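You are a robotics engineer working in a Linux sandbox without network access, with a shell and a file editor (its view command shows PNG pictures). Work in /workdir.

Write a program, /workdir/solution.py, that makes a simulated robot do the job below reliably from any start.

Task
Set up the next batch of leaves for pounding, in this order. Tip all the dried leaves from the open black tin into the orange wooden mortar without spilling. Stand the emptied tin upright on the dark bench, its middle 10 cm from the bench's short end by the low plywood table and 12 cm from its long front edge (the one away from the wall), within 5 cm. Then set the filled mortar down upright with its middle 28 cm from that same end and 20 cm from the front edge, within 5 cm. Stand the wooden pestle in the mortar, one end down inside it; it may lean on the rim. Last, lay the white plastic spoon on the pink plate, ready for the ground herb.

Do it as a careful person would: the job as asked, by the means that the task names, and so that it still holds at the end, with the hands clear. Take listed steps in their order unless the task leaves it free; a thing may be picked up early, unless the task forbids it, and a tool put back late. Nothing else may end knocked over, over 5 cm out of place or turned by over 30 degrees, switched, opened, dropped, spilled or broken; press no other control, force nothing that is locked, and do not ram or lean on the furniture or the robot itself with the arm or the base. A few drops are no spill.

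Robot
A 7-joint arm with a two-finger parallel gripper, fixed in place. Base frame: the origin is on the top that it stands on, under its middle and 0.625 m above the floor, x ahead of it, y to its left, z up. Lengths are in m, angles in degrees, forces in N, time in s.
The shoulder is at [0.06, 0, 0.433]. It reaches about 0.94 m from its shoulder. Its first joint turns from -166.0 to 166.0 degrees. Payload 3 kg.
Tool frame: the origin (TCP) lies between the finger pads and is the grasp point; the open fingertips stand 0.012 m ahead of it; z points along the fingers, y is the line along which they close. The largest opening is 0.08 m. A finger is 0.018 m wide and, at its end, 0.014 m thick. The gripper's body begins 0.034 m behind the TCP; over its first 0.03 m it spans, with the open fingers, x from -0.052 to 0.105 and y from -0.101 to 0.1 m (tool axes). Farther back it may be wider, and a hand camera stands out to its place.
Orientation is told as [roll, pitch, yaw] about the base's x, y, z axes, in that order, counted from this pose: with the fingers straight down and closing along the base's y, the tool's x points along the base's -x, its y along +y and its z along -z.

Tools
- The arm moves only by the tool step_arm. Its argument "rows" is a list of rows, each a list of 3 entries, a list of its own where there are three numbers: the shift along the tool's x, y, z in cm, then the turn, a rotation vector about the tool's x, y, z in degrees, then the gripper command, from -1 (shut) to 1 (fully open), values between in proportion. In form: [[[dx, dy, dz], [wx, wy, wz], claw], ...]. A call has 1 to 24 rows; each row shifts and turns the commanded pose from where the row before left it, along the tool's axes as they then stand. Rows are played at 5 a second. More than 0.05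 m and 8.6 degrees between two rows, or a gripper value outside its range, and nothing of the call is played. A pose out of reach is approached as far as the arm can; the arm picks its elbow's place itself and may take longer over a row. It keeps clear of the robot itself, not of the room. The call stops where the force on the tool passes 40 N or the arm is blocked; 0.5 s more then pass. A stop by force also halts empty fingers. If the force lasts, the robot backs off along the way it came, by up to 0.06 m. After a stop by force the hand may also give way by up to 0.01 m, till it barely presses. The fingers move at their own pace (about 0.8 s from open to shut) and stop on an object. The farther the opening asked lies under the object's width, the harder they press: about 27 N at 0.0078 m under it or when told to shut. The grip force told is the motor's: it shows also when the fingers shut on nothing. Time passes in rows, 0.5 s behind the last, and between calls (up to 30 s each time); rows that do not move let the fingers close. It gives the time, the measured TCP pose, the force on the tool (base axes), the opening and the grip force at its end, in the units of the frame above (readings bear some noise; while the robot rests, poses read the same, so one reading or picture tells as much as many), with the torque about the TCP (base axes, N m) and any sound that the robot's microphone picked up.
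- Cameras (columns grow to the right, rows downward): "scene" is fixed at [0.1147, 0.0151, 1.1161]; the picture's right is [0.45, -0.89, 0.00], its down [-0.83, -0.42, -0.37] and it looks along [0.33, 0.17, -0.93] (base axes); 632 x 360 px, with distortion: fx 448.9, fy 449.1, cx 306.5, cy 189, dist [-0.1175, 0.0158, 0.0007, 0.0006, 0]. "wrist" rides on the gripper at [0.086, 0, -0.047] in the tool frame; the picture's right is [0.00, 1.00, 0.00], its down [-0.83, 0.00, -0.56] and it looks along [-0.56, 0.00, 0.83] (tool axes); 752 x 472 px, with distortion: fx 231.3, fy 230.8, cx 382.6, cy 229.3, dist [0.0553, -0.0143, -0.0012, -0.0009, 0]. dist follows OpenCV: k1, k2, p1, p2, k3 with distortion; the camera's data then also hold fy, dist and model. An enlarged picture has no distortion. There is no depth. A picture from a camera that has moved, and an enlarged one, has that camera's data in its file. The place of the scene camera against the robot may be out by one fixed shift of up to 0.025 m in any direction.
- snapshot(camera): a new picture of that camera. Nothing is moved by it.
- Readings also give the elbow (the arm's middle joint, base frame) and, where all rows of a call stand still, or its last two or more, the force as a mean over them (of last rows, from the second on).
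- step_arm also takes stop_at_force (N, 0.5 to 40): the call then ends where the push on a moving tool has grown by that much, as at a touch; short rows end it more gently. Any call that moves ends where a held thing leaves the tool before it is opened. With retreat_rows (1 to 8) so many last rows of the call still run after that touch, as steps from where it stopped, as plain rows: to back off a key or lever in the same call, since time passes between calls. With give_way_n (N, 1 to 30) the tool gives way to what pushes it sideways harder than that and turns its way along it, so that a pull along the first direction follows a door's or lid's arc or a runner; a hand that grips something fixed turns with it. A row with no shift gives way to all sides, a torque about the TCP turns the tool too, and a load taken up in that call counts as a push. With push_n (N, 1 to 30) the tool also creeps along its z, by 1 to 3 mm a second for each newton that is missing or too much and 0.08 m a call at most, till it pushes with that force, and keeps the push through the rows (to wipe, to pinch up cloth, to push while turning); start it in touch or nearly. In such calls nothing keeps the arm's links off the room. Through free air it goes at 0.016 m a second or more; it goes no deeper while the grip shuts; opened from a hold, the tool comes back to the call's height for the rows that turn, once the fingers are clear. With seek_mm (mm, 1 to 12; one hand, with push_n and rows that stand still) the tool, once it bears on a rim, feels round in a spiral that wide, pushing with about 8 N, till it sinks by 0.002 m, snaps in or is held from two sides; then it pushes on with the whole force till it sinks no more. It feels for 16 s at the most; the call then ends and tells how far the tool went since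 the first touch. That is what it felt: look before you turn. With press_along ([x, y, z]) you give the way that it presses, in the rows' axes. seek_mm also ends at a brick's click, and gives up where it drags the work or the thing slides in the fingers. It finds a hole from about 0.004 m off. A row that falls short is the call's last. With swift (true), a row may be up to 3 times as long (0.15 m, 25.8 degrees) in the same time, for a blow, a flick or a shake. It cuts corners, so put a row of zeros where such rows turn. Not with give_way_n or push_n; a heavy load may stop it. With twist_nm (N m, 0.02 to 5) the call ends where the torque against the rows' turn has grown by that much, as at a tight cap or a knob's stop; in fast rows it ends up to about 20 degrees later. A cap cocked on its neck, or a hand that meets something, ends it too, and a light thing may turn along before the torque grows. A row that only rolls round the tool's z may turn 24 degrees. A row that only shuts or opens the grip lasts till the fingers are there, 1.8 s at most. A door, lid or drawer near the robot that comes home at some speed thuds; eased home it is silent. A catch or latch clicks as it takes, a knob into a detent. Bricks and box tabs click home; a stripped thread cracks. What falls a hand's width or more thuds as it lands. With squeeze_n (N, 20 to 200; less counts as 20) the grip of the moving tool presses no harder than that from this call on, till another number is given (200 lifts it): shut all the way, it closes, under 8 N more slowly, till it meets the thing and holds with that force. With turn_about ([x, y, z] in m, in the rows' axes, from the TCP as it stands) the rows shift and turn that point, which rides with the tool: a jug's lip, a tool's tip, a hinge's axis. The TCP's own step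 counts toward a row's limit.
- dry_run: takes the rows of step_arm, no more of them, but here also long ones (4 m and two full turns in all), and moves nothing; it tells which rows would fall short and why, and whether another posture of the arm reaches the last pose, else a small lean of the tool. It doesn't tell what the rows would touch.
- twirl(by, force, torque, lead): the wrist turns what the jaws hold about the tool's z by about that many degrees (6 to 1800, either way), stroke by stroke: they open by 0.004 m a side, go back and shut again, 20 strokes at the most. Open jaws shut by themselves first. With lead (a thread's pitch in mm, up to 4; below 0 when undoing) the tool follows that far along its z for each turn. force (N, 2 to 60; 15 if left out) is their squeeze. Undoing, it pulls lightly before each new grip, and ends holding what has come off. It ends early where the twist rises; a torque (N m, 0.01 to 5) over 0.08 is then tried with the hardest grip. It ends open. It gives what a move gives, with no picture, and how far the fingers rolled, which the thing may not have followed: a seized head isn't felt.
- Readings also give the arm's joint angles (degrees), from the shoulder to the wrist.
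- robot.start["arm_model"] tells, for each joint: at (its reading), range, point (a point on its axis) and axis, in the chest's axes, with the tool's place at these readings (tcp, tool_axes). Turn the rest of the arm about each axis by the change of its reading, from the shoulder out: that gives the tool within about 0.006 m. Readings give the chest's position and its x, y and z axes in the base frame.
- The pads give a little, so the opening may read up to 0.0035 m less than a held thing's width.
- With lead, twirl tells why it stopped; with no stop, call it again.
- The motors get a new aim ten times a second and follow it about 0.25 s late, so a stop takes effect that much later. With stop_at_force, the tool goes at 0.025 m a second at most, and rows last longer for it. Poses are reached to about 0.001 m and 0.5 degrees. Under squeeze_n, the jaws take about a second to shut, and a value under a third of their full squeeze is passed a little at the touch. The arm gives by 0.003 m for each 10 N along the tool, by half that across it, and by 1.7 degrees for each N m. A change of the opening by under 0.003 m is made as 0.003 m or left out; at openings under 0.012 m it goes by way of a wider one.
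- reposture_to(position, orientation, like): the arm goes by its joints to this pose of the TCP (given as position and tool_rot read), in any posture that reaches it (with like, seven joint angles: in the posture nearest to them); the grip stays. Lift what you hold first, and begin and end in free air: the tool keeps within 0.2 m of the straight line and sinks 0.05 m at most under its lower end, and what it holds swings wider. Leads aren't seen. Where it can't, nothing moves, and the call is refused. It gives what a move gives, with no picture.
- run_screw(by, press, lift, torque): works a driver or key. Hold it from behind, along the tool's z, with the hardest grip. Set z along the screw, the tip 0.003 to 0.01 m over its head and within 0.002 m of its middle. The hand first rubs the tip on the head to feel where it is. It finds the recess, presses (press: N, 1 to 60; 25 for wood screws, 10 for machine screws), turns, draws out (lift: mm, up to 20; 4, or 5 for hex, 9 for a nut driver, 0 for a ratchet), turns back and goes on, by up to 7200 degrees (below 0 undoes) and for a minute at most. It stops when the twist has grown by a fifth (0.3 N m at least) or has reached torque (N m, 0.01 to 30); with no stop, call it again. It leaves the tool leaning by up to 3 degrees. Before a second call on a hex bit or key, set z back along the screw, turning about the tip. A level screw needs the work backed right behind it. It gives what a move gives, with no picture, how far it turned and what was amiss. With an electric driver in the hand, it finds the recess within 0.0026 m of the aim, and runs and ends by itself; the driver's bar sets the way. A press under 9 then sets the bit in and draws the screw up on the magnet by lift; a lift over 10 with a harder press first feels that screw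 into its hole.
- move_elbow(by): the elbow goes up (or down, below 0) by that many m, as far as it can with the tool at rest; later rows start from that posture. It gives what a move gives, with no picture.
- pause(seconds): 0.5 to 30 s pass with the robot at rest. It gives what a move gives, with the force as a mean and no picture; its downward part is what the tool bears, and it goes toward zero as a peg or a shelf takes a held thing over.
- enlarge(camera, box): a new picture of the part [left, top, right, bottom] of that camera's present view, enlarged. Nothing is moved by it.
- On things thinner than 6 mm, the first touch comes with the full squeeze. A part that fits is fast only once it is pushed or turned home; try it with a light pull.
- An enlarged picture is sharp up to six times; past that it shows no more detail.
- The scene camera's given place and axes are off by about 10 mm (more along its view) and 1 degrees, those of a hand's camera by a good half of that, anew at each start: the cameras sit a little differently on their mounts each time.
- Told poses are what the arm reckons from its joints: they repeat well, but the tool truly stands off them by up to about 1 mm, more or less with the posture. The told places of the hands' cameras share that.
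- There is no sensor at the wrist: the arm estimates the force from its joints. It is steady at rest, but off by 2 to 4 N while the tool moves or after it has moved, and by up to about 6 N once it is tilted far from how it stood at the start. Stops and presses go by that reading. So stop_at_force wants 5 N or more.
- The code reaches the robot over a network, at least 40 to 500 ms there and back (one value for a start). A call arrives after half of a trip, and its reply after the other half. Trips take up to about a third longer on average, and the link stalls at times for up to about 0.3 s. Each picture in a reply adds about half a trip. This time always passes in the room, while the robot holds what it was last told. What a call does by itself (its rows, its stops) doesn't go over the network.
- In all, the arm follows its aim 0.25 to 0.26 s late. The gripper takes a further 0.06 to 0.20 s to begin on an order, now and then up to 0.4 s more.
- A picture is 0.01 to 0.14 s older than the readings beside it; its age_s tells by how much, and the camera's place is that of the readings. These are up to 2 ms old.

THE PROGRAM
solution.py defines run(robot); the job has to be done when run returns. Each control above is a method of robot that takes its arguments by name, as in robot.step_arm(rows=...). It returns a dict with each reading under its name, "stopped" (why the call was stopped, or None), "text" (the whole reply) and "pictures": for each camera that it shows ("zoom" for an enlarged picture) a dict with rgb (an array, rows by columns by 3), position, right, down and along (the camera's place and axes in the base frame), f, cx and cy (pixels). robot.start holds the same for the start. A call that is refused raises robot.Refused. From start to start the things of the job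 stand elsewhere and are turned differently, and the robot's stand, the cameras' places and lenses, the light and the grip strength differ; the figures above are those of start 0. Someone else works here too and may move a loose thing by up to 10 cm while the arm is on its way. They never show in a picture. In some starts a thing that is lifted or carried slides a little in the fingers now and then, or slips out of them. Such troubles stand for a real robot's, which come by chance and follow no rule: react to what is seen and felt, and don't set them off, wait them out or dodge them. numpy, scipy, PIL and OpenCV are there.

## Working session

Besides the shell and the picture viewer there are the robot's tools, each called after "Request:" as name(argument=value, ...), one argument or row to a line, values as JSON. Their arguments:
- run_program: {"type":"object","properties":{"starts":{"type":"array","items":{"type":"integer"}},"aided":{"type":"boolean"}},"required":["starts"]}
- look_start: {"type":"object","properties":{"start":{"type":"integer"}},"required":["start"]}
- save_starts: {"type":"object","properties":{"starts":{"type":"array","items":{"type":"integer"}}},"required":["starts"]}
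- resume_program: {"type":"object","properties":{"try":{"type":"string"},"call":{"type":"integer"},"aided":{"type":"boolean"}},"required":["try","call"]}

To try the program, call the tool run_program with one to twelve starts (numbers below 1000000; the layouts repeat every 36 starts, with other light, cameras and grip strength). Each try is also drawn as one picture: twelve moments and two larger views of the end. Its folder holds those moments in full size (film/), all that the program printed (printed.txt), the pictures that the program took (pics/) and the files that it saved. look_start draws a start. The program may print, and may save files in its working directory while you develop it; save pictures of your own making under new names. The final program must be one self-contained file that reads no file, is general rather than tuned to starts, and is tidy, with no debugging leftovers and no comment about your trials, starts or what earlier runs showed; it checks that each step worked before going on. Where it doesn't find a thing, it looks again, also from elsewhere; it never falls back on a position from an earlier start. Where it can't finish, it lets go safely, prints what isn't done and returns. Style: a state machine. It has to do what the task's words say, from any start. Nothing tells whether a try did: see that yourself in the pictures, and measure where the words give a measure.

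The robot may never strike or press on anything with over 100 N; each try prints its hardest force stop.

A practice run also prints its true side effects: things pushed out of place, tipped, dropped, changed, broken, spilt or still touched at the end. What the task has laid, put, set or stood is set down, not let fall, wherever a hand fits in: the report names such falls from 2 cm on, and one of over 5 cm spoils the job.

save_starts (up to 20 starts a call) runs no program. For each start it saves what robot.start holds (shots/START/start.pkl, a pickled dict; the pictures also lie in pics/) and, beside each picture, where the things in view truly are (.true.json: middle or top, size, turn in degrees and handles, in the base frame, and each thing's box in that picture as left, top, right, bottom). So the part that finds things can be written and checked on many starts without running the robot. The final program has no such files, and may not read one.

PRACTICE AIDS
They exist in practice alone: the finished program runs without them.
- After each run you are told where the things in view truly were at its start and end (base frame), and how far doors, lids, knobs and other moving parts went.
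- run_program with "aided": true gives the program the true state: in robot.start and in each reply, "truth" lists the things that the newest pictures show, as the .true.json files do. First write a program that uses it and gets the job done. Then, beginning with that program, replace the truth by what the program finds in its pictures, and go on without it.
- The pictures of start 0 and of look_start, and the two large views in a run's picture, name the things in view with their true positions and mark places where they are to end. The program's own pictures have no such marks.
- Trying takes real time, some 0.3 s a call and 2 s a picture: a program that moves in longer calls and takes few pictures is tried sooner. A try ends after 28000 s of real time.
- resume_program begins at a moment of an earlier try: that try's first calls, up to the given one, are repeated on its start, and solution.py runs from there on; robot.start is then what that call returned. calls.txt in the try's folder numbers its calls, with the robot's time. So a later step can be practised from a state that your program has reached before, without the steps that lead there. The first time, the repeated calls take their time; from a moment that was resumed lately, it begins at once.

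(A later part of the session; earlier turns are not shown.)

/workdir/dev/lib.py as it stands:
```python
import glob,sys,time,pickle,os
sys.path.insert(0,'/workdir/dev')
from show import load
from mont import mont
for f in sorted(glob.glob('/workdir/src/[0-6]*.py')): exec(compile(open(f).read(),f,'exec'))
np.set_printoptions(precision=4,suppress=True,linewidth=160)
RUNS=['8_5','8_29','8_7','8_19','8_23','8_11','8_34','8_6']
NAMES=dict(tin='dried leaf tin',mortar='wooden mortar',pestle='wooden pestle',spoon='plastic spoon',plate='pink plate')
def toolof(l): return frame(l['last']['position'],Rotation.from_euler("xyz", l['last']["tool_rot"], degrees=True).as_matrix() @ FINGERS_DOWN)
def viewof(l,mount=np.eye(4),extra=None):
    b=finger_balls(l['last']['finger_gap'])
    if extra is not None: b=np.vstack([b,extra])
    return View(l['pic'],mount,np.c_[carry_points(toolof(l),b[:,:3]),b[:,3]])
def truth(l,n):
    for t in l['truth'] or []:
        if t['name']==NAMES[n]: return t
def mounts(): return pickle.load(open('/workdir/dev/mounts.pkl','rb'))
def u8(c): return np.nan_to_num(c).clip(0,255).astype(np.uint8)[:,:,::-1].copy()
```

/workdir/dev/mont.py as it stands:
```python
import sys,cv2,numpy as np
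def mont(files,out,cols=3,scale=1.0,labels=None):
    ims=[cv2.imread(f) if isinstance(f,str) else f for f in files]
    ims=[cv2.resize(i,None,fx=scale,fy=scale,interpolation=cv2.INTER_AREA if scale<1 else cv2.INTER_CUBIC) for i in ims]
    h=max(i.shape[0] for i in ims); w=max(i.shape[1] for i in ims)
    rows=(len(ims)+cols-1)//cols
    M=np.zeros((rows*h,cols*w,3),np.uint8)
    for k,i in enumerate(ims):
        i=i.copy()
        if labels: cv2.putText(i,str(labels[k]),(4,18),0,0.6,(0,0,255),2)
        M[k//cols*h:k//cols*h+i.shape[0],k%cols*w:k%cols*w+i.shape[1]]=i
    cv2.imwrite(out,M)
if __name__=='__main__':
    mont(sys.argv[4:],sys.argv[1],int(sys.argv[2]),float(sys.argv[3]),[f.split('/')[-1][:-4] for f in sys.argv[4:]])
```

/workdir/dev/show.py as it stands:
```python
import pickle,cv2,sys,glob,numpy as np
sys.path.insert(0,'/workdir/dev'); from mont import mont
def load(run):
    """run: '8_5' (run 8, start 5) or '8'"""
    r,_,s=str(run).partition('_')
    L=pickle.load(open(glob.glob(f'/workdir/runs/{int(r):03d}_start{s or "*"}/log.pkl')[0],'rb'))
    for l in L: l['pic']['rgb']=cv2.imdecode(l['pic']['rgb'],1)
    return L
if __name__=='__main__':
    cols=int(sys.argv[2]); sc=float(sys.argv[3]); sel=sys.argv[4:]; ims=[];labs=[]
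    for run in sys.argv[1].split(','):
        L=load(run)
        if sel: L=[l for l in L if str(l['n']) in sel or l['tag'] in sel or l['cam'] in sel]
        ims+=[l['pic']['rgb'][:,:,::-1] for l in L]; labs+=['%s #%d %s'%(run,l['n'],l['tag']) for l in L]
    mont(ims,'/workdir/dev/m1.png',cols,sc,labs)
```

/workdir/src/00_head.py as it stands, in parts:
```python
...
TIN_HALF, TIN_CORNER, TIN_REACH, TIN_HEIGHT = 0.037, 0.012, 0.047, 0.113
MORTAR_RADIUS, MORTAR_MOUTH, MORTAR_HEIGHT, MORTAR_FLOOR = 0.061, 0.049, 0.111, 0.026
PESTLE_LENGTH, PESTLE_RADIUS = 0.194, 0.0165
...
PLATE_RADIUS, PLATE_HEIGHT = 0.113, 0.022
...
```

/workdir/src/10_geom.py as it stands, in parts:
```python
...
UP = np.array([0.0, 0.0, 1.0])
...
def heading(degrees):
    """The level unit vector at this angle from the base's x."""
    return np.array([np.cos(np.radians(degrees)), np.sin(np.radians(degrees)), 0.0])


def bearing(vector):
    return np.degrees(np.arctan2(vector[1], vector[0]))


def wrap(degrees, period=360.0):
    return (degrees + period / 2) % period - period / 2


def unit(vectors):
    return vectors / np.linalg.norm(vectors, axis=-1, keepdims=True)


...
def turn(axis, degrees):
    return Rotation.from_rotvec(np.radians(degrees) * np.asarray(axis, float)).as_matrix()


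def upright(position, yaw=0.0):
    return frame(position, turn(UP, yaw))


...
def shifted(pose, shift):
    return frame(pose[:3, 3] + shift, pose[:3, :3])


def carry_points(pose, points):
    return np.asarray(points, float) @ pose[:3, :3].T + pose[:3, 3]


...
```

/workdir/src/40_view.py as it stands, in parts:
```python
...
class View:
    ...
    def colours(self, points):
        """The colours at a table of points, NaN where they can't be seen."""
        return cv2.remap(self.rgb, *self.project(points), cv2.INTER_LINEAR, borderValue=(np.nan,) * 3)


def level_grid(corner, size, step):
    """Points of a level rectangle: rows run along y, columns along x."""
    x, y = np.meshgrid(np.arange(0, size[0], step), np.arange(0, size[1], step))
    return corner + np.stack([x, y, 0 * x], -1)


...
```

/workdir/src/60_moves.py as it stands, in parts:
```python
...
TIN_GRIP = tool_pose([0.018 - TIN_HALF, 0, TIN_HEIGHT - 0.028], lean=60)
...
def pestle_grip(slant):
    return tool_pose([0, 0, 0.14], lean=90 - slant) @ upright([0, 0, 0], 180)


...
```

View /workdir/dev/m1.png

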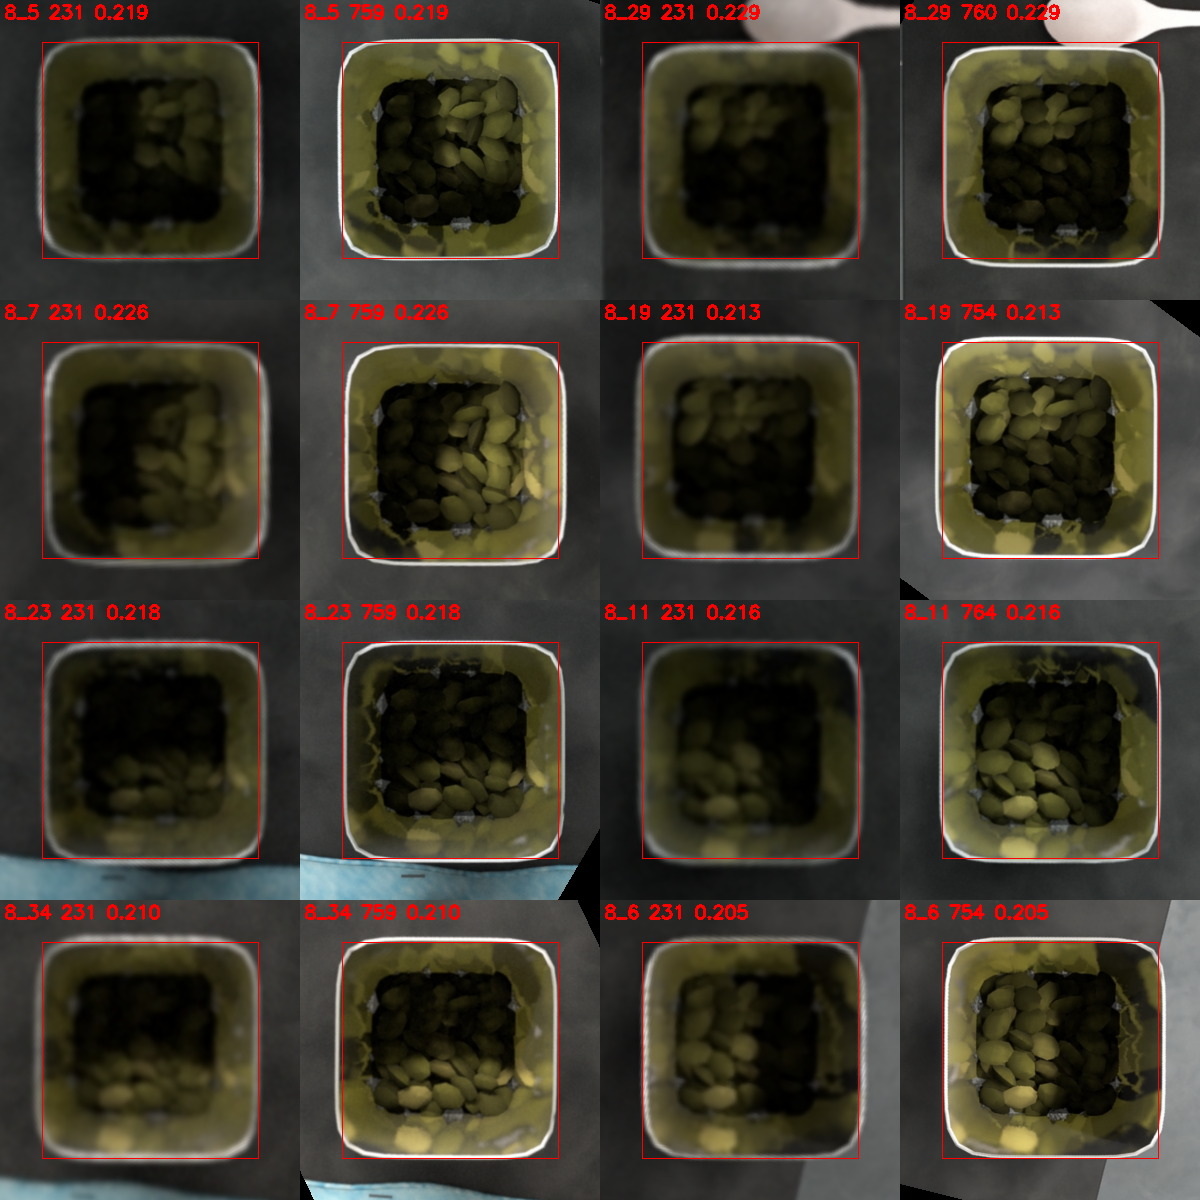

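```bash
cd /workdir && cat > src/50_find.py <<'E'
# ---------------------------------------------------------------- finding things by their outlines

def brightness(rgb):
    return np.log(rgb.mean(-1) + 10)


def darkness(rgb):
    return -brightness(rgb)


def whiteness(rgb):
    return np.log(rgb.min(-1) + 10)


def warmth(rgb):
    return (rgb[..., 0] - rgb[..., 2]) / (rgb.sum(-1) + 30)


class Outline:
    """Points on a thing's edges, in its frame, with the normals along which the tone falls off.
    A thin outline is a bright line, where the tone falls off to both sides."""

    def __init__(self, points, normals, tone, faint, thin=False):
        self.points, self.normals, self.tone, self.faint, self.thin = points, normals, tone, faint, thin

    def contrast(self, inner, middle, outer):
        """From -1 to 1: how clearly the tones are as they should be across an edge."""
        fall = middle - np.maximum(inner, outer) if self.thin else inner - outer
        return fall / (np.abs(fall) + self.faint)

    def support(self, views, poses, width=0.002):
        """For each pose, the mean contrast along the outline; at least half of it has to be in sight."""
        points = self.points @ poses[:, :3, :3].transpose(0, 2, 1) + poses[:, None, :3, 3]
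        across = width * self.normals @ poses[:, :3, :3].transpose(0, 2, 1)
        contrasts = np.hstack([self.contrast(*(self.tone(view.colours(points + side * across)) for side in (-1, 0, 1)))
                               for view in views])
        return np.nansum(contrasts, 1) / np.maximum(np.isfinite(contrasts).sum(1), len(self.points) / 2)

    def settle(self, views, pose, move=None, steps=(0.004, 0.002, 0.001, 0.0005, 0.0002)):
        """Climb to the best pose nearby; move(pose, three amounts in m) says how it may change."""
        reach = np.linalg.norm(self.points[:, :2], axis=1).max()
        move = move or (lambda old, x, y, spin: old @ upright([x, y, 0], np.degrees(spin / reach)))
        for step in steps:
            for _ in range(8):
                poses = np.array([move(pose, *amounts) for amounts in product((0, -step, step), repeat=3)])
                best = np.argmax(self.support(views, poses, max(step, 0.002)))
                pose = poses[best]
                if best == 0:
                    break
        return pose, self.support(views, pose[None])[0]

    def search(self, views, middle, size, yaws, step=0.002):
        """The best upright pose in a level rectangle, and its support. The outline has to be level."""
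        grid = level_grid(middle - [size[0] / 2, size[1] / 2, -self.points[0, 2]], size, step)
        rows, columns = grid.shape[:2]
        margin = int(np.linalg.norm(self.points[:, :2], axis=1).max() / step) + 2
        maps = np.zeros((24, rows + 2 * margin, columns + 2 * margin), np.float32)
        for view in views:
            tones = self.tone(view.colours(grid))
            for k, way in enumerate(range(0, 360, 15)):
                sides = [cv2.warpAffine(tones, np.c_[np.eye(2), side * heading(way)[:2]], (columns, rows), borderValue=np.nan)
                         for side in (1.5, -1.5)]
                contrast = np.nan_to_num(self.contrast(sides[0], tones, sides[1]))
                maps[k, margin:-margin, margin:-margin] += cv2.dilate(contrast, np.ones((2, 2))) if self.thin else contrast
        guesses = []
        for yaw in yaws:
            spin = turn(UP, yaw)
            total = np.zeros((rows, columns), np.float32)
            for (x, y, _), normal in zip(np.rint(self.points @ spin.T / step).astype(int) + margin, self.normals @ spin.T):
                total += maps[round(bearing(normal) / 15) % 24, y:y + rows, x:x + columns]
            guesses.append((total.max(), upright([*grid.reshape(-1, 3)[total.argmax(), :2], middle[2]], yaw)))
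        guesses.sort(key=lambda guess: -guess[0])
        return max((self.settle(views, pose) for _, pose in guesses[:3]), key=lambda found: found[1])


def contour(corners, height, spacing, closed=True):
    """Evenly spaced points along a level line, and the normals to its right."""
    corners = np.array([*corners, corners[0]] if closed else corners, float)
    lengths = np.r_[0, np.cumsum(np.linalg.norm(np.diff(corners, axis=0), axis=1))]
    marks = np.linspace(0, lengths[-1], int(lengths[-1] / spacing) + 1)
    ends = np.stack([np.interp(marks, lengths, corners[:, k]) for k in (0, 1)] + [np.full(len(marks), height)], 1)
    return (ends[1:] + ends[:-1]) / 2, unit(np.cross(np.diff(ends, axis=0), UP))


def squircle(half, power=2.0):
    """Corners of a circle, or with a higher power of a rounded square, anticlockwise."""
    ways = np.array([heading(way)[:2] for way in range(0, 360, 3)])
    return half * ways / np.linalg.norm(ways, power, axis=1, keepdims=True)


def mirrored(profile):
    """Corners, anticlockwise, of a shape with these half widths along its x."""
    return [(x, -half) for x, half in profile] + [(x, half) for x, half in profile[::-1]]


def joined(*contours):
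    return (np.vstack(part) for part in zip(*contours))


BENCH_CORNER = Outline(*contour([(0.5, 0), (0, 0), (0, -0.26)], 0.0, 0.008, closed=False), darkness, 0.15)
TIN_RIM = Outline(*contour(squircle(0.0366, 6.0), TIN_HEIGHT, 0.004), brightness, 0.1, thin=True)
MORTAR_RIM = Outline(*joined(contour(squircle(MORTAR_RADIUS), MORTAR_HEIGHT, 0.007),
                             contour(squircle(MORTAR_MOUTH)[::-1], MORTAR_HEIGHT, 0.006)), warmth, 0.06)
PESTLE = Outline(*contour(mirrored([(-0.099, 0.004), (-0.096, 0.012), (-0.088, 0.0155), (0.0, 0.0158), (0.06, 0.0175),
                                    (0.088, 0.017), (0.096, 0.012), (0.099, 0.004)]), PESTLE_RADIUS, 0.005), warmth, 0.1)
SPOON = Outline(*contour(mirrored([(-0.0675, 0.0024), (0.0, 0.004), (0.012, 0.0055), (0.025, 0.012), (0.036, 0.0158),
                                   (0.046, 0.0168), (0.058, 0.0142), (0.066, 0.008), (0.0685, 0.002)]), 0.004, 0.004), whiteness, 0.15)
PLATE = Outline(*contour(squircle(PLATE_RADIUS, 2.7), PLATE_HEIGHT, 0.008), warmth, 0.04)


E
cat > /tmp/t.py <<'E'
import sys; sys.path.insert(0,'/workdir/dev')
from lib import *
M=mounts(); O=dict(tin=TIN_RIM,mortar=MORTAR_RIM,pestle=PESTLE,spoon=SPOON,plate=PLATE)
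R={}
for r in RUNS:
    L=load(r); m,h=M[r]; h-=.001
    for l in L:
        n=l['tag'][5:].rstrip('z')
        if l['tag'].startswith('look_') and n in NAMES:
            t=truth(l,n); P=upright([*t['centre'][:2],h],t['yaw']); v=viewof(l,m)
            p,s=O[n].settle([v],P); d=(p-P)[:3,3]
            R.setdefault(l['tag'],[]).append('%s w(%.1f %.1f) c(%.1f %.1f) y%.1f s%.2f'%(r,*d[:2]*1000,*(d@v.pose[:3,:2]*1000),wrap(bearing(p[:3,0])-t['yaw']),s))
for k in ('look_tin','look_tinz','look_mortar','look_pestle','look_spoon','look_plate'):
    print(k); v=R[k]
    for i in range(0,len(v),3): print('   ',' | '.join(v[i:i+3]))
E
python /tmp/t.py 2>&1 | grep -v Warn
```

```text
look_tin
    8_5 w(-0.6 0.4) c(0.6 -0.3) y-0.3 s0.81 | 8_5 w(-1.4 0.2) c(0.5 1.3) y-0.3 s0.72 | 8_29 w(1.0 1.7) c(1.0 1.7) y0.3 s0.74
    8_29 w(0.3 1.6) c(-0.3 1.6) y0.3 s0.79 | 8_7 w(0.2 -2.0) c(-1.6 1.1) y0.0 s0.78 | 8_7 w(0.7 -1.6) c(1.0 -1.3) y0.0 s0.78
    8_19 w(-1.0 -0.7) c(1.3 -0.1) y0.4 s0.80 | 8_19 w(-1.2 -0.2) c(0.7 0.9) y0.0 s0.79 | 8_23 w(-1.2 -0.7) c(-0.0 -1.4) y0.0 s0.82
    8_23 w(-1.1 0.5) c(0.7 1.0) y-0.4 s0.81 | 8_11 w(-0.7 0.1) c(-0.6 -0.4) y0.3 s0.64 | 8_11 w(-1.0 0.8) c(-0.8 1.0) y-0.3 s0.64
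    8_34 w(1.2 0.7) c(1.2 0.7) y0.4 s0.72 | 8_34 w(0.8 1.7) c(-1.8 0.1) y0.6 s0.71 | 8_6 w(1.1 1.3) c(1.3 1.1) y0.5 s0.78
    8_6 w(0.3 1.2) c(-1.2 -0.3) y-0.3 s0.80
look_tinz
    8_5 w(-0.4 0.7) c(0.9 -0.0) y-0.3 s0.87 | 8_5 w(-2.0 0.2) c(0.8 1.8) y-0.3 s0.79 | 8_29 w(1.1 2.1) c(1.3 2.0) y0.5 s0.87
    8_29 w(-0.0 2.1) c(0.0 2.0) y0.3 s0.89 | 8_7 w(0.7 -2.0) c(-1.4 1.6) y0.0 s0.88 | 8_7 w(0.1 -1.6) c(1.3 -0.8) y-0.3 s0.87
    8_19 w(-1.5 -0.7) c(1.7 0.2) y0.5 s0.87 | 8_19 w(-1.6 -0.3) c(1.0 1.2) y0.0 s0.87 | 8_23 w(-1.2 -0.2) c(0.4 -1.1) y0.3 s0.88
    8_23 w(-1.6 0.7) c(1.0 1.4) y-0.4 s0.88 | 8_11 w(-0.4 -0.3) c(-0.5 0.1) y0.0 s0.83 | 8_11 w(-1.4 0.4) c(-0.4 1.4) y-0.3 s0.84
    8_34 w(1.6 0.7) c(1.4 1.0) y0.3 s0.87 | 8_34 w(0.2 1.7) c(-1.6 0.6) y0.6 s0.87 | 8_6 w(1.3 1.2) c(1.2 1.3) y0.0 s0.83
    8_6 w(-0.1 0.8) c(-0.8 0.1) y-0.6 s0.86
look_mortar
    8_5 w(-1.1 0.5) c(0.9 -0.7) y4.4 s0.81 | 8_5 w(-1.2 0.5) c(1.2 0.5) y4.5 s0.81 | 8_5 w(-1.3 0.1) c(0.6 1.1) y-4.0 s0.78
    8_29 w(0.6 1.8) c(1.3 1.4) y3.5 s0.80 | 8_29 w(-0.0 1.8) c(0.0 1.7) y-2.6 s0.80 | 8_29 w(1.1 1.7) c(2.0 0.1) y-3.3 s0.75
    8_7 w(-0.9 -2.4) c(-1.7 -1.9) y-2.7 s0.80 | 8_7 w(-0.8 -2.2) c(0.8 -2.2) y5.0 s0.80 | 8_7 w(0.1 -2.3) c(-1.9 1.2) y5.0 s0.76
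    8_19 w(-1.0 -0.0) c(0.5 -0.9) y3.5 s0.80 | 8_19 w(-1.0 -0.3) c(0.7 0.7) y4.3 s0.80 | 8_19 w(-1.2 -0.7) c(1.4 -0.0) y4.7 s0.78
    8_23 w(-1.7 -0.2) c(0.7 -1.5) y-1.2 s0.81 | 8_23 w(-1.5 -0.2) c(1.5 -0.2) y-1.9 s0.81 | 8_23 w(-1.3 -0.3) c(0.9 0.9) y-1.0 s0.77
    8_11 w(-1.5 0.4) c(1.1 -1.0) y-1.1 s0.80 | 8_11 w(-1.3 0.6) c(1.3 0.6) y5.6 s0.80 | 8_11 w(-1.0 0.0) c(-0.5 -0.9) y-2.8 s0.77
    8_34 w(0.6 1.3) c(0.9 1.1) y5.2 s0.79 | 8_34 w(0.5 1.2) c(-0.5 1.2) y4.4 s0.79 | 8_34 w(0.3 0.7) c(-0.7 0.1) y-7.3 s0.75
    8_6 w(0.3 1.5) c(1.1 1.0) y-0.5 s0.81 | 8_6 w(0.5 1.3) c(-0.5 1.2) y-2.5 s0.81 | 8_6 w(0.8 0.8) c(-1.1 -0.3) y-2.2 s0.78
look_pestle
    8_5 w(-1.1 -0.5) c(1.0 0.7) y0.0 s0.77 | 8_29 w(1.2 1.4) c(1.8 0.3) y-0.2 s0.76 | 8_7 w(-0.8 -2.6) c(-2.7 0.6) y0.0 s0.76
    8_19 w(-1.1 -0.8) c(1.4 -0.2) y0.0 s0.76 | 8_23 w(-1.7 0.4) c(0.5 1.6) y0.0 s0.77 | 8_11 w(-1.3 0.1) c(-0.5 -1.2) y0.0 s0.76
    8_34 w(1.1 0.5) c(-1.0 -0.7) y0.0 s0.75 | 8_6 w(0.6 0.5) c(-0.7 -0.3) y0.0 s0.77
look_spoon
    8_5 w(-0.8 0.8) c(1.1 -0.3) y0.4 s0.90 | 8_29 w(-0.3 1.3) c(1.3 0.4) y-0.2 s0.89 | 8_7 w(-0.3 -3.0) c(-2.4 -1.7) y0.0 s0.89
    8_19 w(-1.2 -0.1) c(0.5 -1.0) y0.2 s0.90 | 8_23 w(-0.8 -0.2) c(0.6 0.6) y0.0 s0.90 | 8_11 w(-1.3 0.2) c(0.8 -1.0) y-0.6 s0.88
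    8_34 w(0.8 0.7) c(0.1 1.0) y-0.2 s0.87 | 8_6 w(0.8 1.0) c(0.4 1.2) y-0.3 s0.91
look_plate
    8_5 w(-0.2 -0.2) c(-0.0 -0.3) y1.7 s0.67 | 8_5 w(-0.3 -0.3) c(-0.1 -0.4) y1.6 s0.67 | 8_29 w(1.3 1.3) c(0.4 1.7) y1.5 s0.68
    8_29 w(0.4 0.8) c(0.5 0.7) y1.6 s0.67 | 8_7 w(-0.2 -3.0) c(-2.5 -1.6) y1.9 s0.68 | 8_19 w(-0.1 -1.0) c(-0.8 -0.6) y1.4 s0.68
    8_19 w(-0.1 -1.2) c(-1.0 -0.7) y1.5 s0.68 | 8_23 w(-1.6 -0.6) c(1.3 1.0) y2.2 s0.67 | 8_23 w(-1.1 -0.9) c(-0.2 -1.4) y1.8 s0.68
    8_11 w(-0.8 -0.2) c(0.2 -0.8) y1.2 s0.67 | 8_11 w(-0.8 -0.1) c(0.3 -0.7) y1.4 s0.68 | 8_34 w(1.5 0.1) c(-0.7 1.3) y1.5 s0.67
    8_6 w(1.6 0.9) c(-0.0 1.8) y1.5 s0.67 | 8_6 w(0.6 0.7) c(0.3 0.8) y1.5 s0.68
```

```bash
cd /workdir && cat > /tmp/t.py <<'E'
import sys; sys.path.insert(0,'/workdir/dev')
from lib import *
M=mounts(); O=dict(tin=(TIN_RIM,range(0,90,6)),mortar=(MORTAR_RIM,[0]),pestle=(PESTLE,range(0,360,4)),spoon=(SPOON,range(0,360,5)),plate=(PLATE,range(0,90,10)))
for r in RUNS[int(sys.argv[1])::2]:
    L=load(r); m,h=M[r]; h-=.001; S=[l for l in L if l['tag']=='survey']; V=[viewof(l,m) for l in S]
    t0=time.time(); p,s=BENCH_CORNER.search(V,np.array([.3,.5,h]),(1.2,1.0),range(-30,31,1),.003); out=[r+' bench %s %.2f s%.2f %.1fs'%(p[:3,3],bearing(p[:3,0]),s,time.time()-t0)]
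    for n,(o,yaws) in O.items():
        t=[truth(l,n) for l in S if truth(l,n)][0]; line='  %6s'%n; t0=time.time()
        for vs in [V]+[[v] for v in V]:
            p,s=o.search(vs,np.array([.6,.18,h]),(.8,.86),yaws); d=np.linalg.norm(p[:2,3]-t['centre'][:2]); dy=abs(wrap(bearing(p[:3,0])-t['yaw'],dict(tin=90,mortar=1,plate=90).get(n,360)))
            line+=' %.2f%s'%(s,'    ' if d<.006 and dy<6 else ' flp' if d<.006 else ' BAD')
        out.append(line+' %.1fs'%((time.time()-t0)/9))
    print('\n'.join(out),flush=True)
E
(OMP_NUM_THREADS=1 python /tmp/t.py 0 > /tmp/a.txt 2>&1 &  OMP_NUM_THREADS=1 python /tmp/t.py 1 > /tmp/b.txt 2>&1; wait); cat /tmp/a.txt /tmp/b.txt
```

```text
8_5 bench [0.2514 0.5731 0.1244] -0.07 s0.66 1.9s
     tin 0.56     0.58     0.75     0.72     0.16 BAD 0.83     0.72     0.60     0.75     0.3s
  mortar 0.61     0.77     0.66     0.60     0.64     0.63     0.62     0.61     0.12 BAD 0.2s
  pestle 0.70     0.67     0.72     0.75     0.71     0.67     0.76     0.31 BAD 0.32 BAD 0.9s
   spoon 0.86     0.88     0.88     0.85     0.81     0.91     0.87     0.88     0.90     0.9s
   plate 0.62     0.63     0.72     0.64     0.38 BAD 0.58     0.62     0.62     0.43 BAD 0.5s
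8_7 bench [0.2515 0.5702 0.124 ] 0.05 s0.64 1.8s
     tin 0.51     0.55     0.72     0.62     0.18 BAD 0.79     0.08 BAD 0.67     0.63     0.5s
  mortar 0.59     0.72     0.64     0.58     0.62     0.60     0.61     0.59     0.11 BAD 0.3s
  pestle 0.69     0.65     0.70     0.74     0.69     0.66     0.74     0.30 BAD 0.31 BAD 1.1s
   spoon 0.86     0.87     0.86     0.85     0.84     0.88     0.86     0.86     0.51 BAD 0.8s
   plate 0.61     0.61     0.70     0.66     0.39 BAD 0.54     0.63     0.59     0.44 BAD 0.5s
8_23 bench [0.2502 0.5735 0.1245] -0.06 s0.68 1.8s
     tin 0.46     0.54     0.56     0.72     0.02 BAD 0.49     0.80     0.11     0.84     0.4s
  mortar 0.59     0.73     0.66     0.60     0.62     0.60     0.61     0.60     0.13 BAD 0.3s
  pestle 0.70     0.66     0.71     0.74     0.68     0.67     0.75     0.31 BAD 0.30 BAD 1.2s
   spoon 0.87     0.88     0.52 BAD 0.87     0.85     0.90     0.87     0.88     0.85 BAD 0.9s
   plate 0.60     0.62     0.71     0.66     0.39 BAD 0.56     0.63     0.56     0.41 BAD 0.5s
8_34 bench [0.2529 0.5733 0.1242] 0.04 s0.64 1.8s
     tin 0.38     0.33     0.67     0.67     0.13     0.51     0.46     0.27     0.63     0.4s
  mortar 0.58     0.72     0.63     0.57     0.61     0.59     0.60     0.57     0.12 BAD 0.3s
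  pestle 0.68     0.63     0.69     0.73     0.67     0.65     0.73     0.30 BAD 0.30 BAD 1.1s
   spoon 0.83     0.84     0.84     0.81     0.80     0.87     0.83     0.83     0.52 BAD 1.0s
   plate 0.57     0.60     0.69     0.65     0.39 BAD 0.52     0.63     0.47     0.40 BAD 0.5s
8_29 bench [0.2537 0.5755 0.1236] -0.25 s0.63 1.2s
     tin 0.42     0.58     0.08 BAD 0.45     0.12 BAD 0.73     0.57     0.33     0.06 BAD 0.3s
  mortar 0.59     0.75     0.63     0.58     0.60     0.61 BAD 0.59     0.60     0.12 BAD 0.3s
  pestle 0.69     0.65     0.70     0.74     0.69     0.66     0.74     0.30 BAD 0.31 BAD 1.1s
   spoon 0.78     0.86     0.86     0.84     0.69 BAD 0.87     0.85     0.78     0.51 BAD 0.6s
   plate 0.61     0.61     0.71     0.66     0.38 BAD 0.55     0.62     0.60 BAD 0.43 BAD 0.4s
8_19 bench [0.2515 0.5728 0.1245] -0.05 s0.59 1.2s
     tin 0.49     0.45     0.69     0.68     -0.02 BAD 0.83     0.34     0.69     0.43     0.4s
  mortar 0.60     0.69     0.74     0.59     0.59     0.62     0.69     0.52     0.13 BAD 0.3s
  pestle 0.68     0.60     0.71     0.75     0.70     0.67     0.76     0.31 BAD 0.30 BAD 1.2s
   spoon 0.79     0.88     0.88     0.86     0.55 BAD 0.89     0.88     0.87     0.56 BAD 0.7s
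   plate 0.58     0.62     0.72     0.66     0.37 BAD 0.36 BAD 0.64     0.51     0.42 BAD 0.5s
8_11 bench [0.2504 0.5738 0.1244] -0.08 s0.67 1.8s
     tin 0.34     0.33     0.70     0.81     0.15     0.62     0.04 BAD 0.34     0.46     0.5s
  mortar 0.60     0.76     0.65     0.59     0.61     0.62     0.61     0.62 BAD 0.12 BAD 0.3s
  pestle 0.69     0.65     0.71     0.74     0.70     0.66     0.74     0.30 BAD 0.30 BAD 1.2s
   spoon 0.84     0.86     0.85     0.82     0.84     0.87     0.84     0.84     0.53 BAD 1.0s
   plate 0.59     0.62     0.71     0.64     0.37 BAD 0.57     0.61     0.59 BAD 0.43 BAD 0.5s
8_6 bench [0.2522 0.5742 0.1244] 0.03 s0.58 1.9s
     tin 0.49     0.39     0.18 BAD 0.69     -0.01 BAD 0.03 BAD 0.72     0.68     0.73     0.5s
  mortar 0.61     0.79     0.64     0.61     0.64     0.61     0.63     0.58     0.13 BAD 0.3s
  pestle 0.70     0.67     0.72     0.76     0.71     0.68     0.76     0.31 BAD 0.31 BAD 1.2s
   spoon 0.87     0.89     0.89     0.87     0.84 BAD 0.91     0.88     0.89     0.57 BAD 1.0s
   plate 0.61     0.63     0.72     0.65     0.36 BAD 0.60     0.63     0.56     0.42 BAD 0.5s
```

```bash
cd /workdir && cat > /tmp/t.py <<'E'
import sys; sys.path.insert(0,'/workdir/dev')
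from lib import *
M=mounts(); O=dict(tin=TIN_RIM,mortar=MORTAR_RIM,pestle=PESTLE,spoon=SPOON,plate=PLATE)
TINB=np.array([[x,y,z,.022] for x in(-.017,.017) for y in (-.017,.017) for z in np.linspace(.015,.098,6)])
def held(l):
    t=l['tag']
    if t in('p0','p55','p100','back'): G=np.linalg.inv(TIN_GRIP); return np.c_[carry_points(G,TINB[:,:3]),TINB[:,3]]
    if t in('over_pestle','up_pestle'): G=np.linalg.inv(pestle_grip(20)); return np.c_[carry_points(G,np.outer(np.linspace(.01,.185,10),UP)),np.full(10,.019)]
R={}
for r in RUNS:
    L=load(r); m,h=M[r]; h-=.001; last={}
    for l in L:
        n=l['tag'][5:]
        if l['tag'].startswith('look_') and n in NAMES:
            t=truth(l,n); last[n]=O[n].settle([viewof(l,m)],upright([*t['centre'][:2],h],t['yaw']))[0]
        n={'p0':'mortar','p55':'mortar','p100':'mortar','hi_mortar':'mortar','pre_mortar':'mortar','over_pestle':'mortar','up_pestle':'mortar','hi_pestle':'pestle','pre_pestle':'pestle','pre_spoon':'spoon','over_spoon':'plate','left_pestle':'mortar','look_standing':'mortar'}.get(l['tag'])
        if n:
            v=viewof(l,m,held(l)); P=last[n]; p,s=O[n].settle([v],P); d=(p-P)[:3,3]
            vis=np.isfinite(v.colours(carry_points(P,O[n].points)[None])[...,0]).mean()
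            far=np.array([shifted(P,heading(a)*q) for a in range(0,360,30) for q in (.015,.03,.05,.08)])
            R.setdefault(l['tag'],[]).append('(%.0f %.0f) %.2f/%.2f v%.1f'%(*d[:2]*1000,s,O[n].support([v],far).max(),vis))
for k,v in R.items(): print('%-13s'%k,' | '.join(v))
E
python /tmp/t.py 2>&1 | grep -v Warn
```

```text
p0            (3 -4) 0.46/0.30 v0.5 | (3 -1) 0.46/0.23 v0.5 | (10 -8) 0.32/0.28 v0.5 | (0 -1) 0.36/0.27 v0.4 | (6 -5) 0.50/0.21 v0.4 | (8 1) 0.48/0.29 v0.5 | (5 -5) 0.42/0.21 v0.4 | (6 -1) 0.53/0.22 v0.5
p55           (2 -3) 0.45/0.16 v0.3 | (3 -2) 0.46/0.09 v0.4 | (4 -2) 0.41/0.10 v0.3 | (5 1) 0.41/0.13 v0.3 | (4 -3) 0.42/0.12 v0.3 | (6 1) 0.46/0.18 v0.4 | (4 -5) 0.42/0.16 v0.3 | (5 -0) 0.53/0.12 v0.4
p100          (8 -10) 0.13/0.10 v0.0 | (13 4) 0.11/0.08 v0.2 | (-8 13) 0.03/0.09 v0.2 | (1 -2) 0.03/0.10 v0.0 | (11 -5) 0.14/0.07 v0.1 | (14 2) 0.12/0.09 v0.0 | (-1 -1) 0.01/0.07 v0.0 | (9 3) 0.13/0.08 v0.0
hi_mortar     (1 -0) 0.77/0.06 v1.0 | (1 0) 0.75/0.08 v1.0 | (-0 1) 0.74/0.07 v1.0 | (0 -0) 0.78/0.06 v1.0 | (1 0) 0.77/0.06 v1.0 | (-1 1) 0.76/0.06 v1.0 | (1 0) 0.75/0.05 v1.0 | (1 0) 0.77/0.04 v1.0
pre_mortar    (4 -0) 0.76/0.12 v0.8 | (-0 2) 0.75/0.10 v0.8 | (-2 4) 0.74/0.21 v0.8 | (3 -2) 0.76/0.08 v0.8 | (4 -0) 0.76/0.09 v0.8 | (-2 3) 0.70/0.11 v0.8 | (3 -0) 0.76/0.07 v0.8 | (3 0) 0.73/0.10 v0.8
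hi_pestle     (1 -1) 0.74/0.48 v1.0 | (0 -2) 0.73/0.40 v1.0 | (0 -0) 0.73/0.40 v1.0 | (1 -1) 0.74/0.52 v1.0 | (1 -1) 0.74/0.44 v1.0 | (1 -1) 0.73/0.48 v1.0 | (1 -1) 0.73/0.46 v1.0 | (0 -0) 0.74/0.42 v1.0
pre_pestle    (0 2) 0.69/0.41 v1.0 | (-0 1) 0.69/0.29 v1.0 | (-1 1) 0.69/0.30 v1.0 | (0 1) 0.69/0.39 v1.0 | (-0 2) 0.69/0.35 v1.0 | (1 1) 0.69/0.43 v1.0 | (-0 1) 0.68/0.32 v1.0 | (1 2) 0.66/0.42 v1.0
up_pestle     (0 0) 0.00/0.00 v0.0 | (0 0) 0.00/0.00 v0.0 | (0 0) 0.00/0.00 v0.0 | (0 0) 0.00/0.00 v0.0 | (0 0) 0.00/0.00 v0.0 | (0 0) 0.00/0.00 v0.0 | (0 0) 0.00/0.00 v0.0 | (0 0) 0.00/0.00 v0.0
over_pestle   (1 0) 0.40/0.03 v0.3 | (-1 0) 0.23/0.05 v0.4 | (-0 -1) 0.31/0.11 v0.4 | (0 -2) 0.06/0.05 v0.0 | (0 2) 0.54/0.05 v0.3 | (0 -1) 0.21/0.09 v0.2 | (0 0) 0.00/0.00 v0.0 | (0 0) 0.00/0.01 v0.0
left_pestle   (1 -0) 0.67/0.05 v1.0 | (-1 -0) 0.64/0.07 v1.0 | (-1 1) 0.65/0.08 v1.0 | (0 0) 0.65/0.06 v1.0 | (-0 0) 0.63/0.08 v1.0 | (-0 0) 0.65/0.05 v1.0 | (0 -1) 0.63/0.06 v1.0 | (0 -0) 0.67/0.07 v1.0
look_standing (0 -1) 0.63/0.05 v1.0 | (-1 -2) 0.60/0.06 v1.0 | (-2 -1) 0.60/0.06 v1.0 | (0 -2) 0.60/0.05 v1.0 | (-0 0) 0.58/0.07 v1.0 | (-1 -1) 0.60/0.04 v1.0 | (-1 -2) 0.58/0.06 v1.0 | (0 -1) 0.63/0.06 v1.0
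pre_spoon     (-1 2) 0.91/0.52 v1.0 | (-5 0) 0.89/0.50 v1.0 | (-0 3) 0.89/0.52 v1.0 | (0 -1) 0.92/0.35 v1.0 | (2 -2) 0.91/0.14 v1.0 | (0 0) 0.90/0.46 v1.0 | (0 2) 0.88/0.33 v1.0 | (2 4) 0.89/0.11 v1.0
over_spoon    (1 -1) 0.47/0.27 v0.7 | (2 0) 0.63/0.27 v0.8 | (-1 1) 0.61/0.25 v0.9 | (-1 1) 0.54/0.27 v0.7 | (2 0) 0.62/0.24 v0.8 | (1 0) 0.57/0.23 v0.8 | (-1 0) 0.57/0.29 v1.0 | (1 -0) 0.53/0.26 v0.7
```

```bash
cd /workdir && cat > /tmp/t.py <<'E'
import sys; sys.path.insert(0,'/workdir/dev')
from lib import *
from scipy.optimize import minimize
M=mounts(); D=[]; DT=[]; DS=[]
for r in RUNS:
    L=load(r); m,h=M[r]; h-=.001; last={}
    for l in L:
        n=l['tag'][5:]
        if l['tag'] in('look_mortar','look_tin','look_spoon'):
            t=truth(l,n); last[n]=dict(mortar=MORTAR_RIM,tin=TIN_RIM,spoon=SPOON)[n].settle([viewof(l,m)],upright([*t['centre'][:2],h],t['yaw']))[0]
        if l['tag'] in('look_mortar','hi_mortar','pre_mortar'): D.append((viewof(l,m),last['mortar']))
        if l['tag'] in('pre_tin','near_tin','grip_tin'):
            P=last['tin']; k=round(wrap(bearing(toolof(l)[:3,2])-bearing(P[:3,0]))/90); DT.append((r,l['tag'],viewof(l,m),P@upright([0,0,0],90*k)))
for sign,x0 in((1,[61,108]),(-1,[49,110])):
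    f=lambda x:-np.mean([Outline(*contour(squircle(x[0]/1e3)[::sign],x[1]/1e3,.005),warmth,.2).support([v],P[None],.001)[0] for v,P in D])
    r=minimize(f,x0,method='Nelder-Mead',options=dict(xatol=.1,fatol=1e-3)); print(r.x,r.fun)
ims=[]
for r,tag,v,P in DT:
    if tag!='pre_tin': continue
    g=level_grid(np.array([-.05,-.01,0]),(.1,.14),.0004); g=np.stack([0*g[...,0]-.037,g[...,0],g[...,1]],-1)[::-1]
    im=u8(v.colours(carry_points(P,g))*1.5)
    for z in np.arange(0,.121,.01): y=int(349-(z+.01)/.0004); cv2.line(im,(0,y),(8,y),(0,0,255),1)
    ims.append(im); print(r,carry_points(np.linalg.inv(P),v.pose[:3,3]))
mont(ims,'/workdir/dev/m1.png',4,1.4)
E
python /tmp/t.py 2>&1 | grep -v Warn
```

```text
[ 62.2367 109.0413] -0.4457514956836657
[ 49.0775 110.258 ] -0.35930063755759245
8_5 [-0.1538 -0.0005  0.0653]
8_29 [-0.1631  0.0018  0.0691]
8_7 [-0.1595  0.0072  0.0684]
8_19 [-0.1471  0.0039  0.066 ]
8_23 [-0.1511  0.0048  0.067 ]
8_11 [-0.1486 -0.0016  0.0664]
8_34 [-0.1439  0.008   0.0655]
8_6 [-0.1392 -0.0066  0.0636]
```

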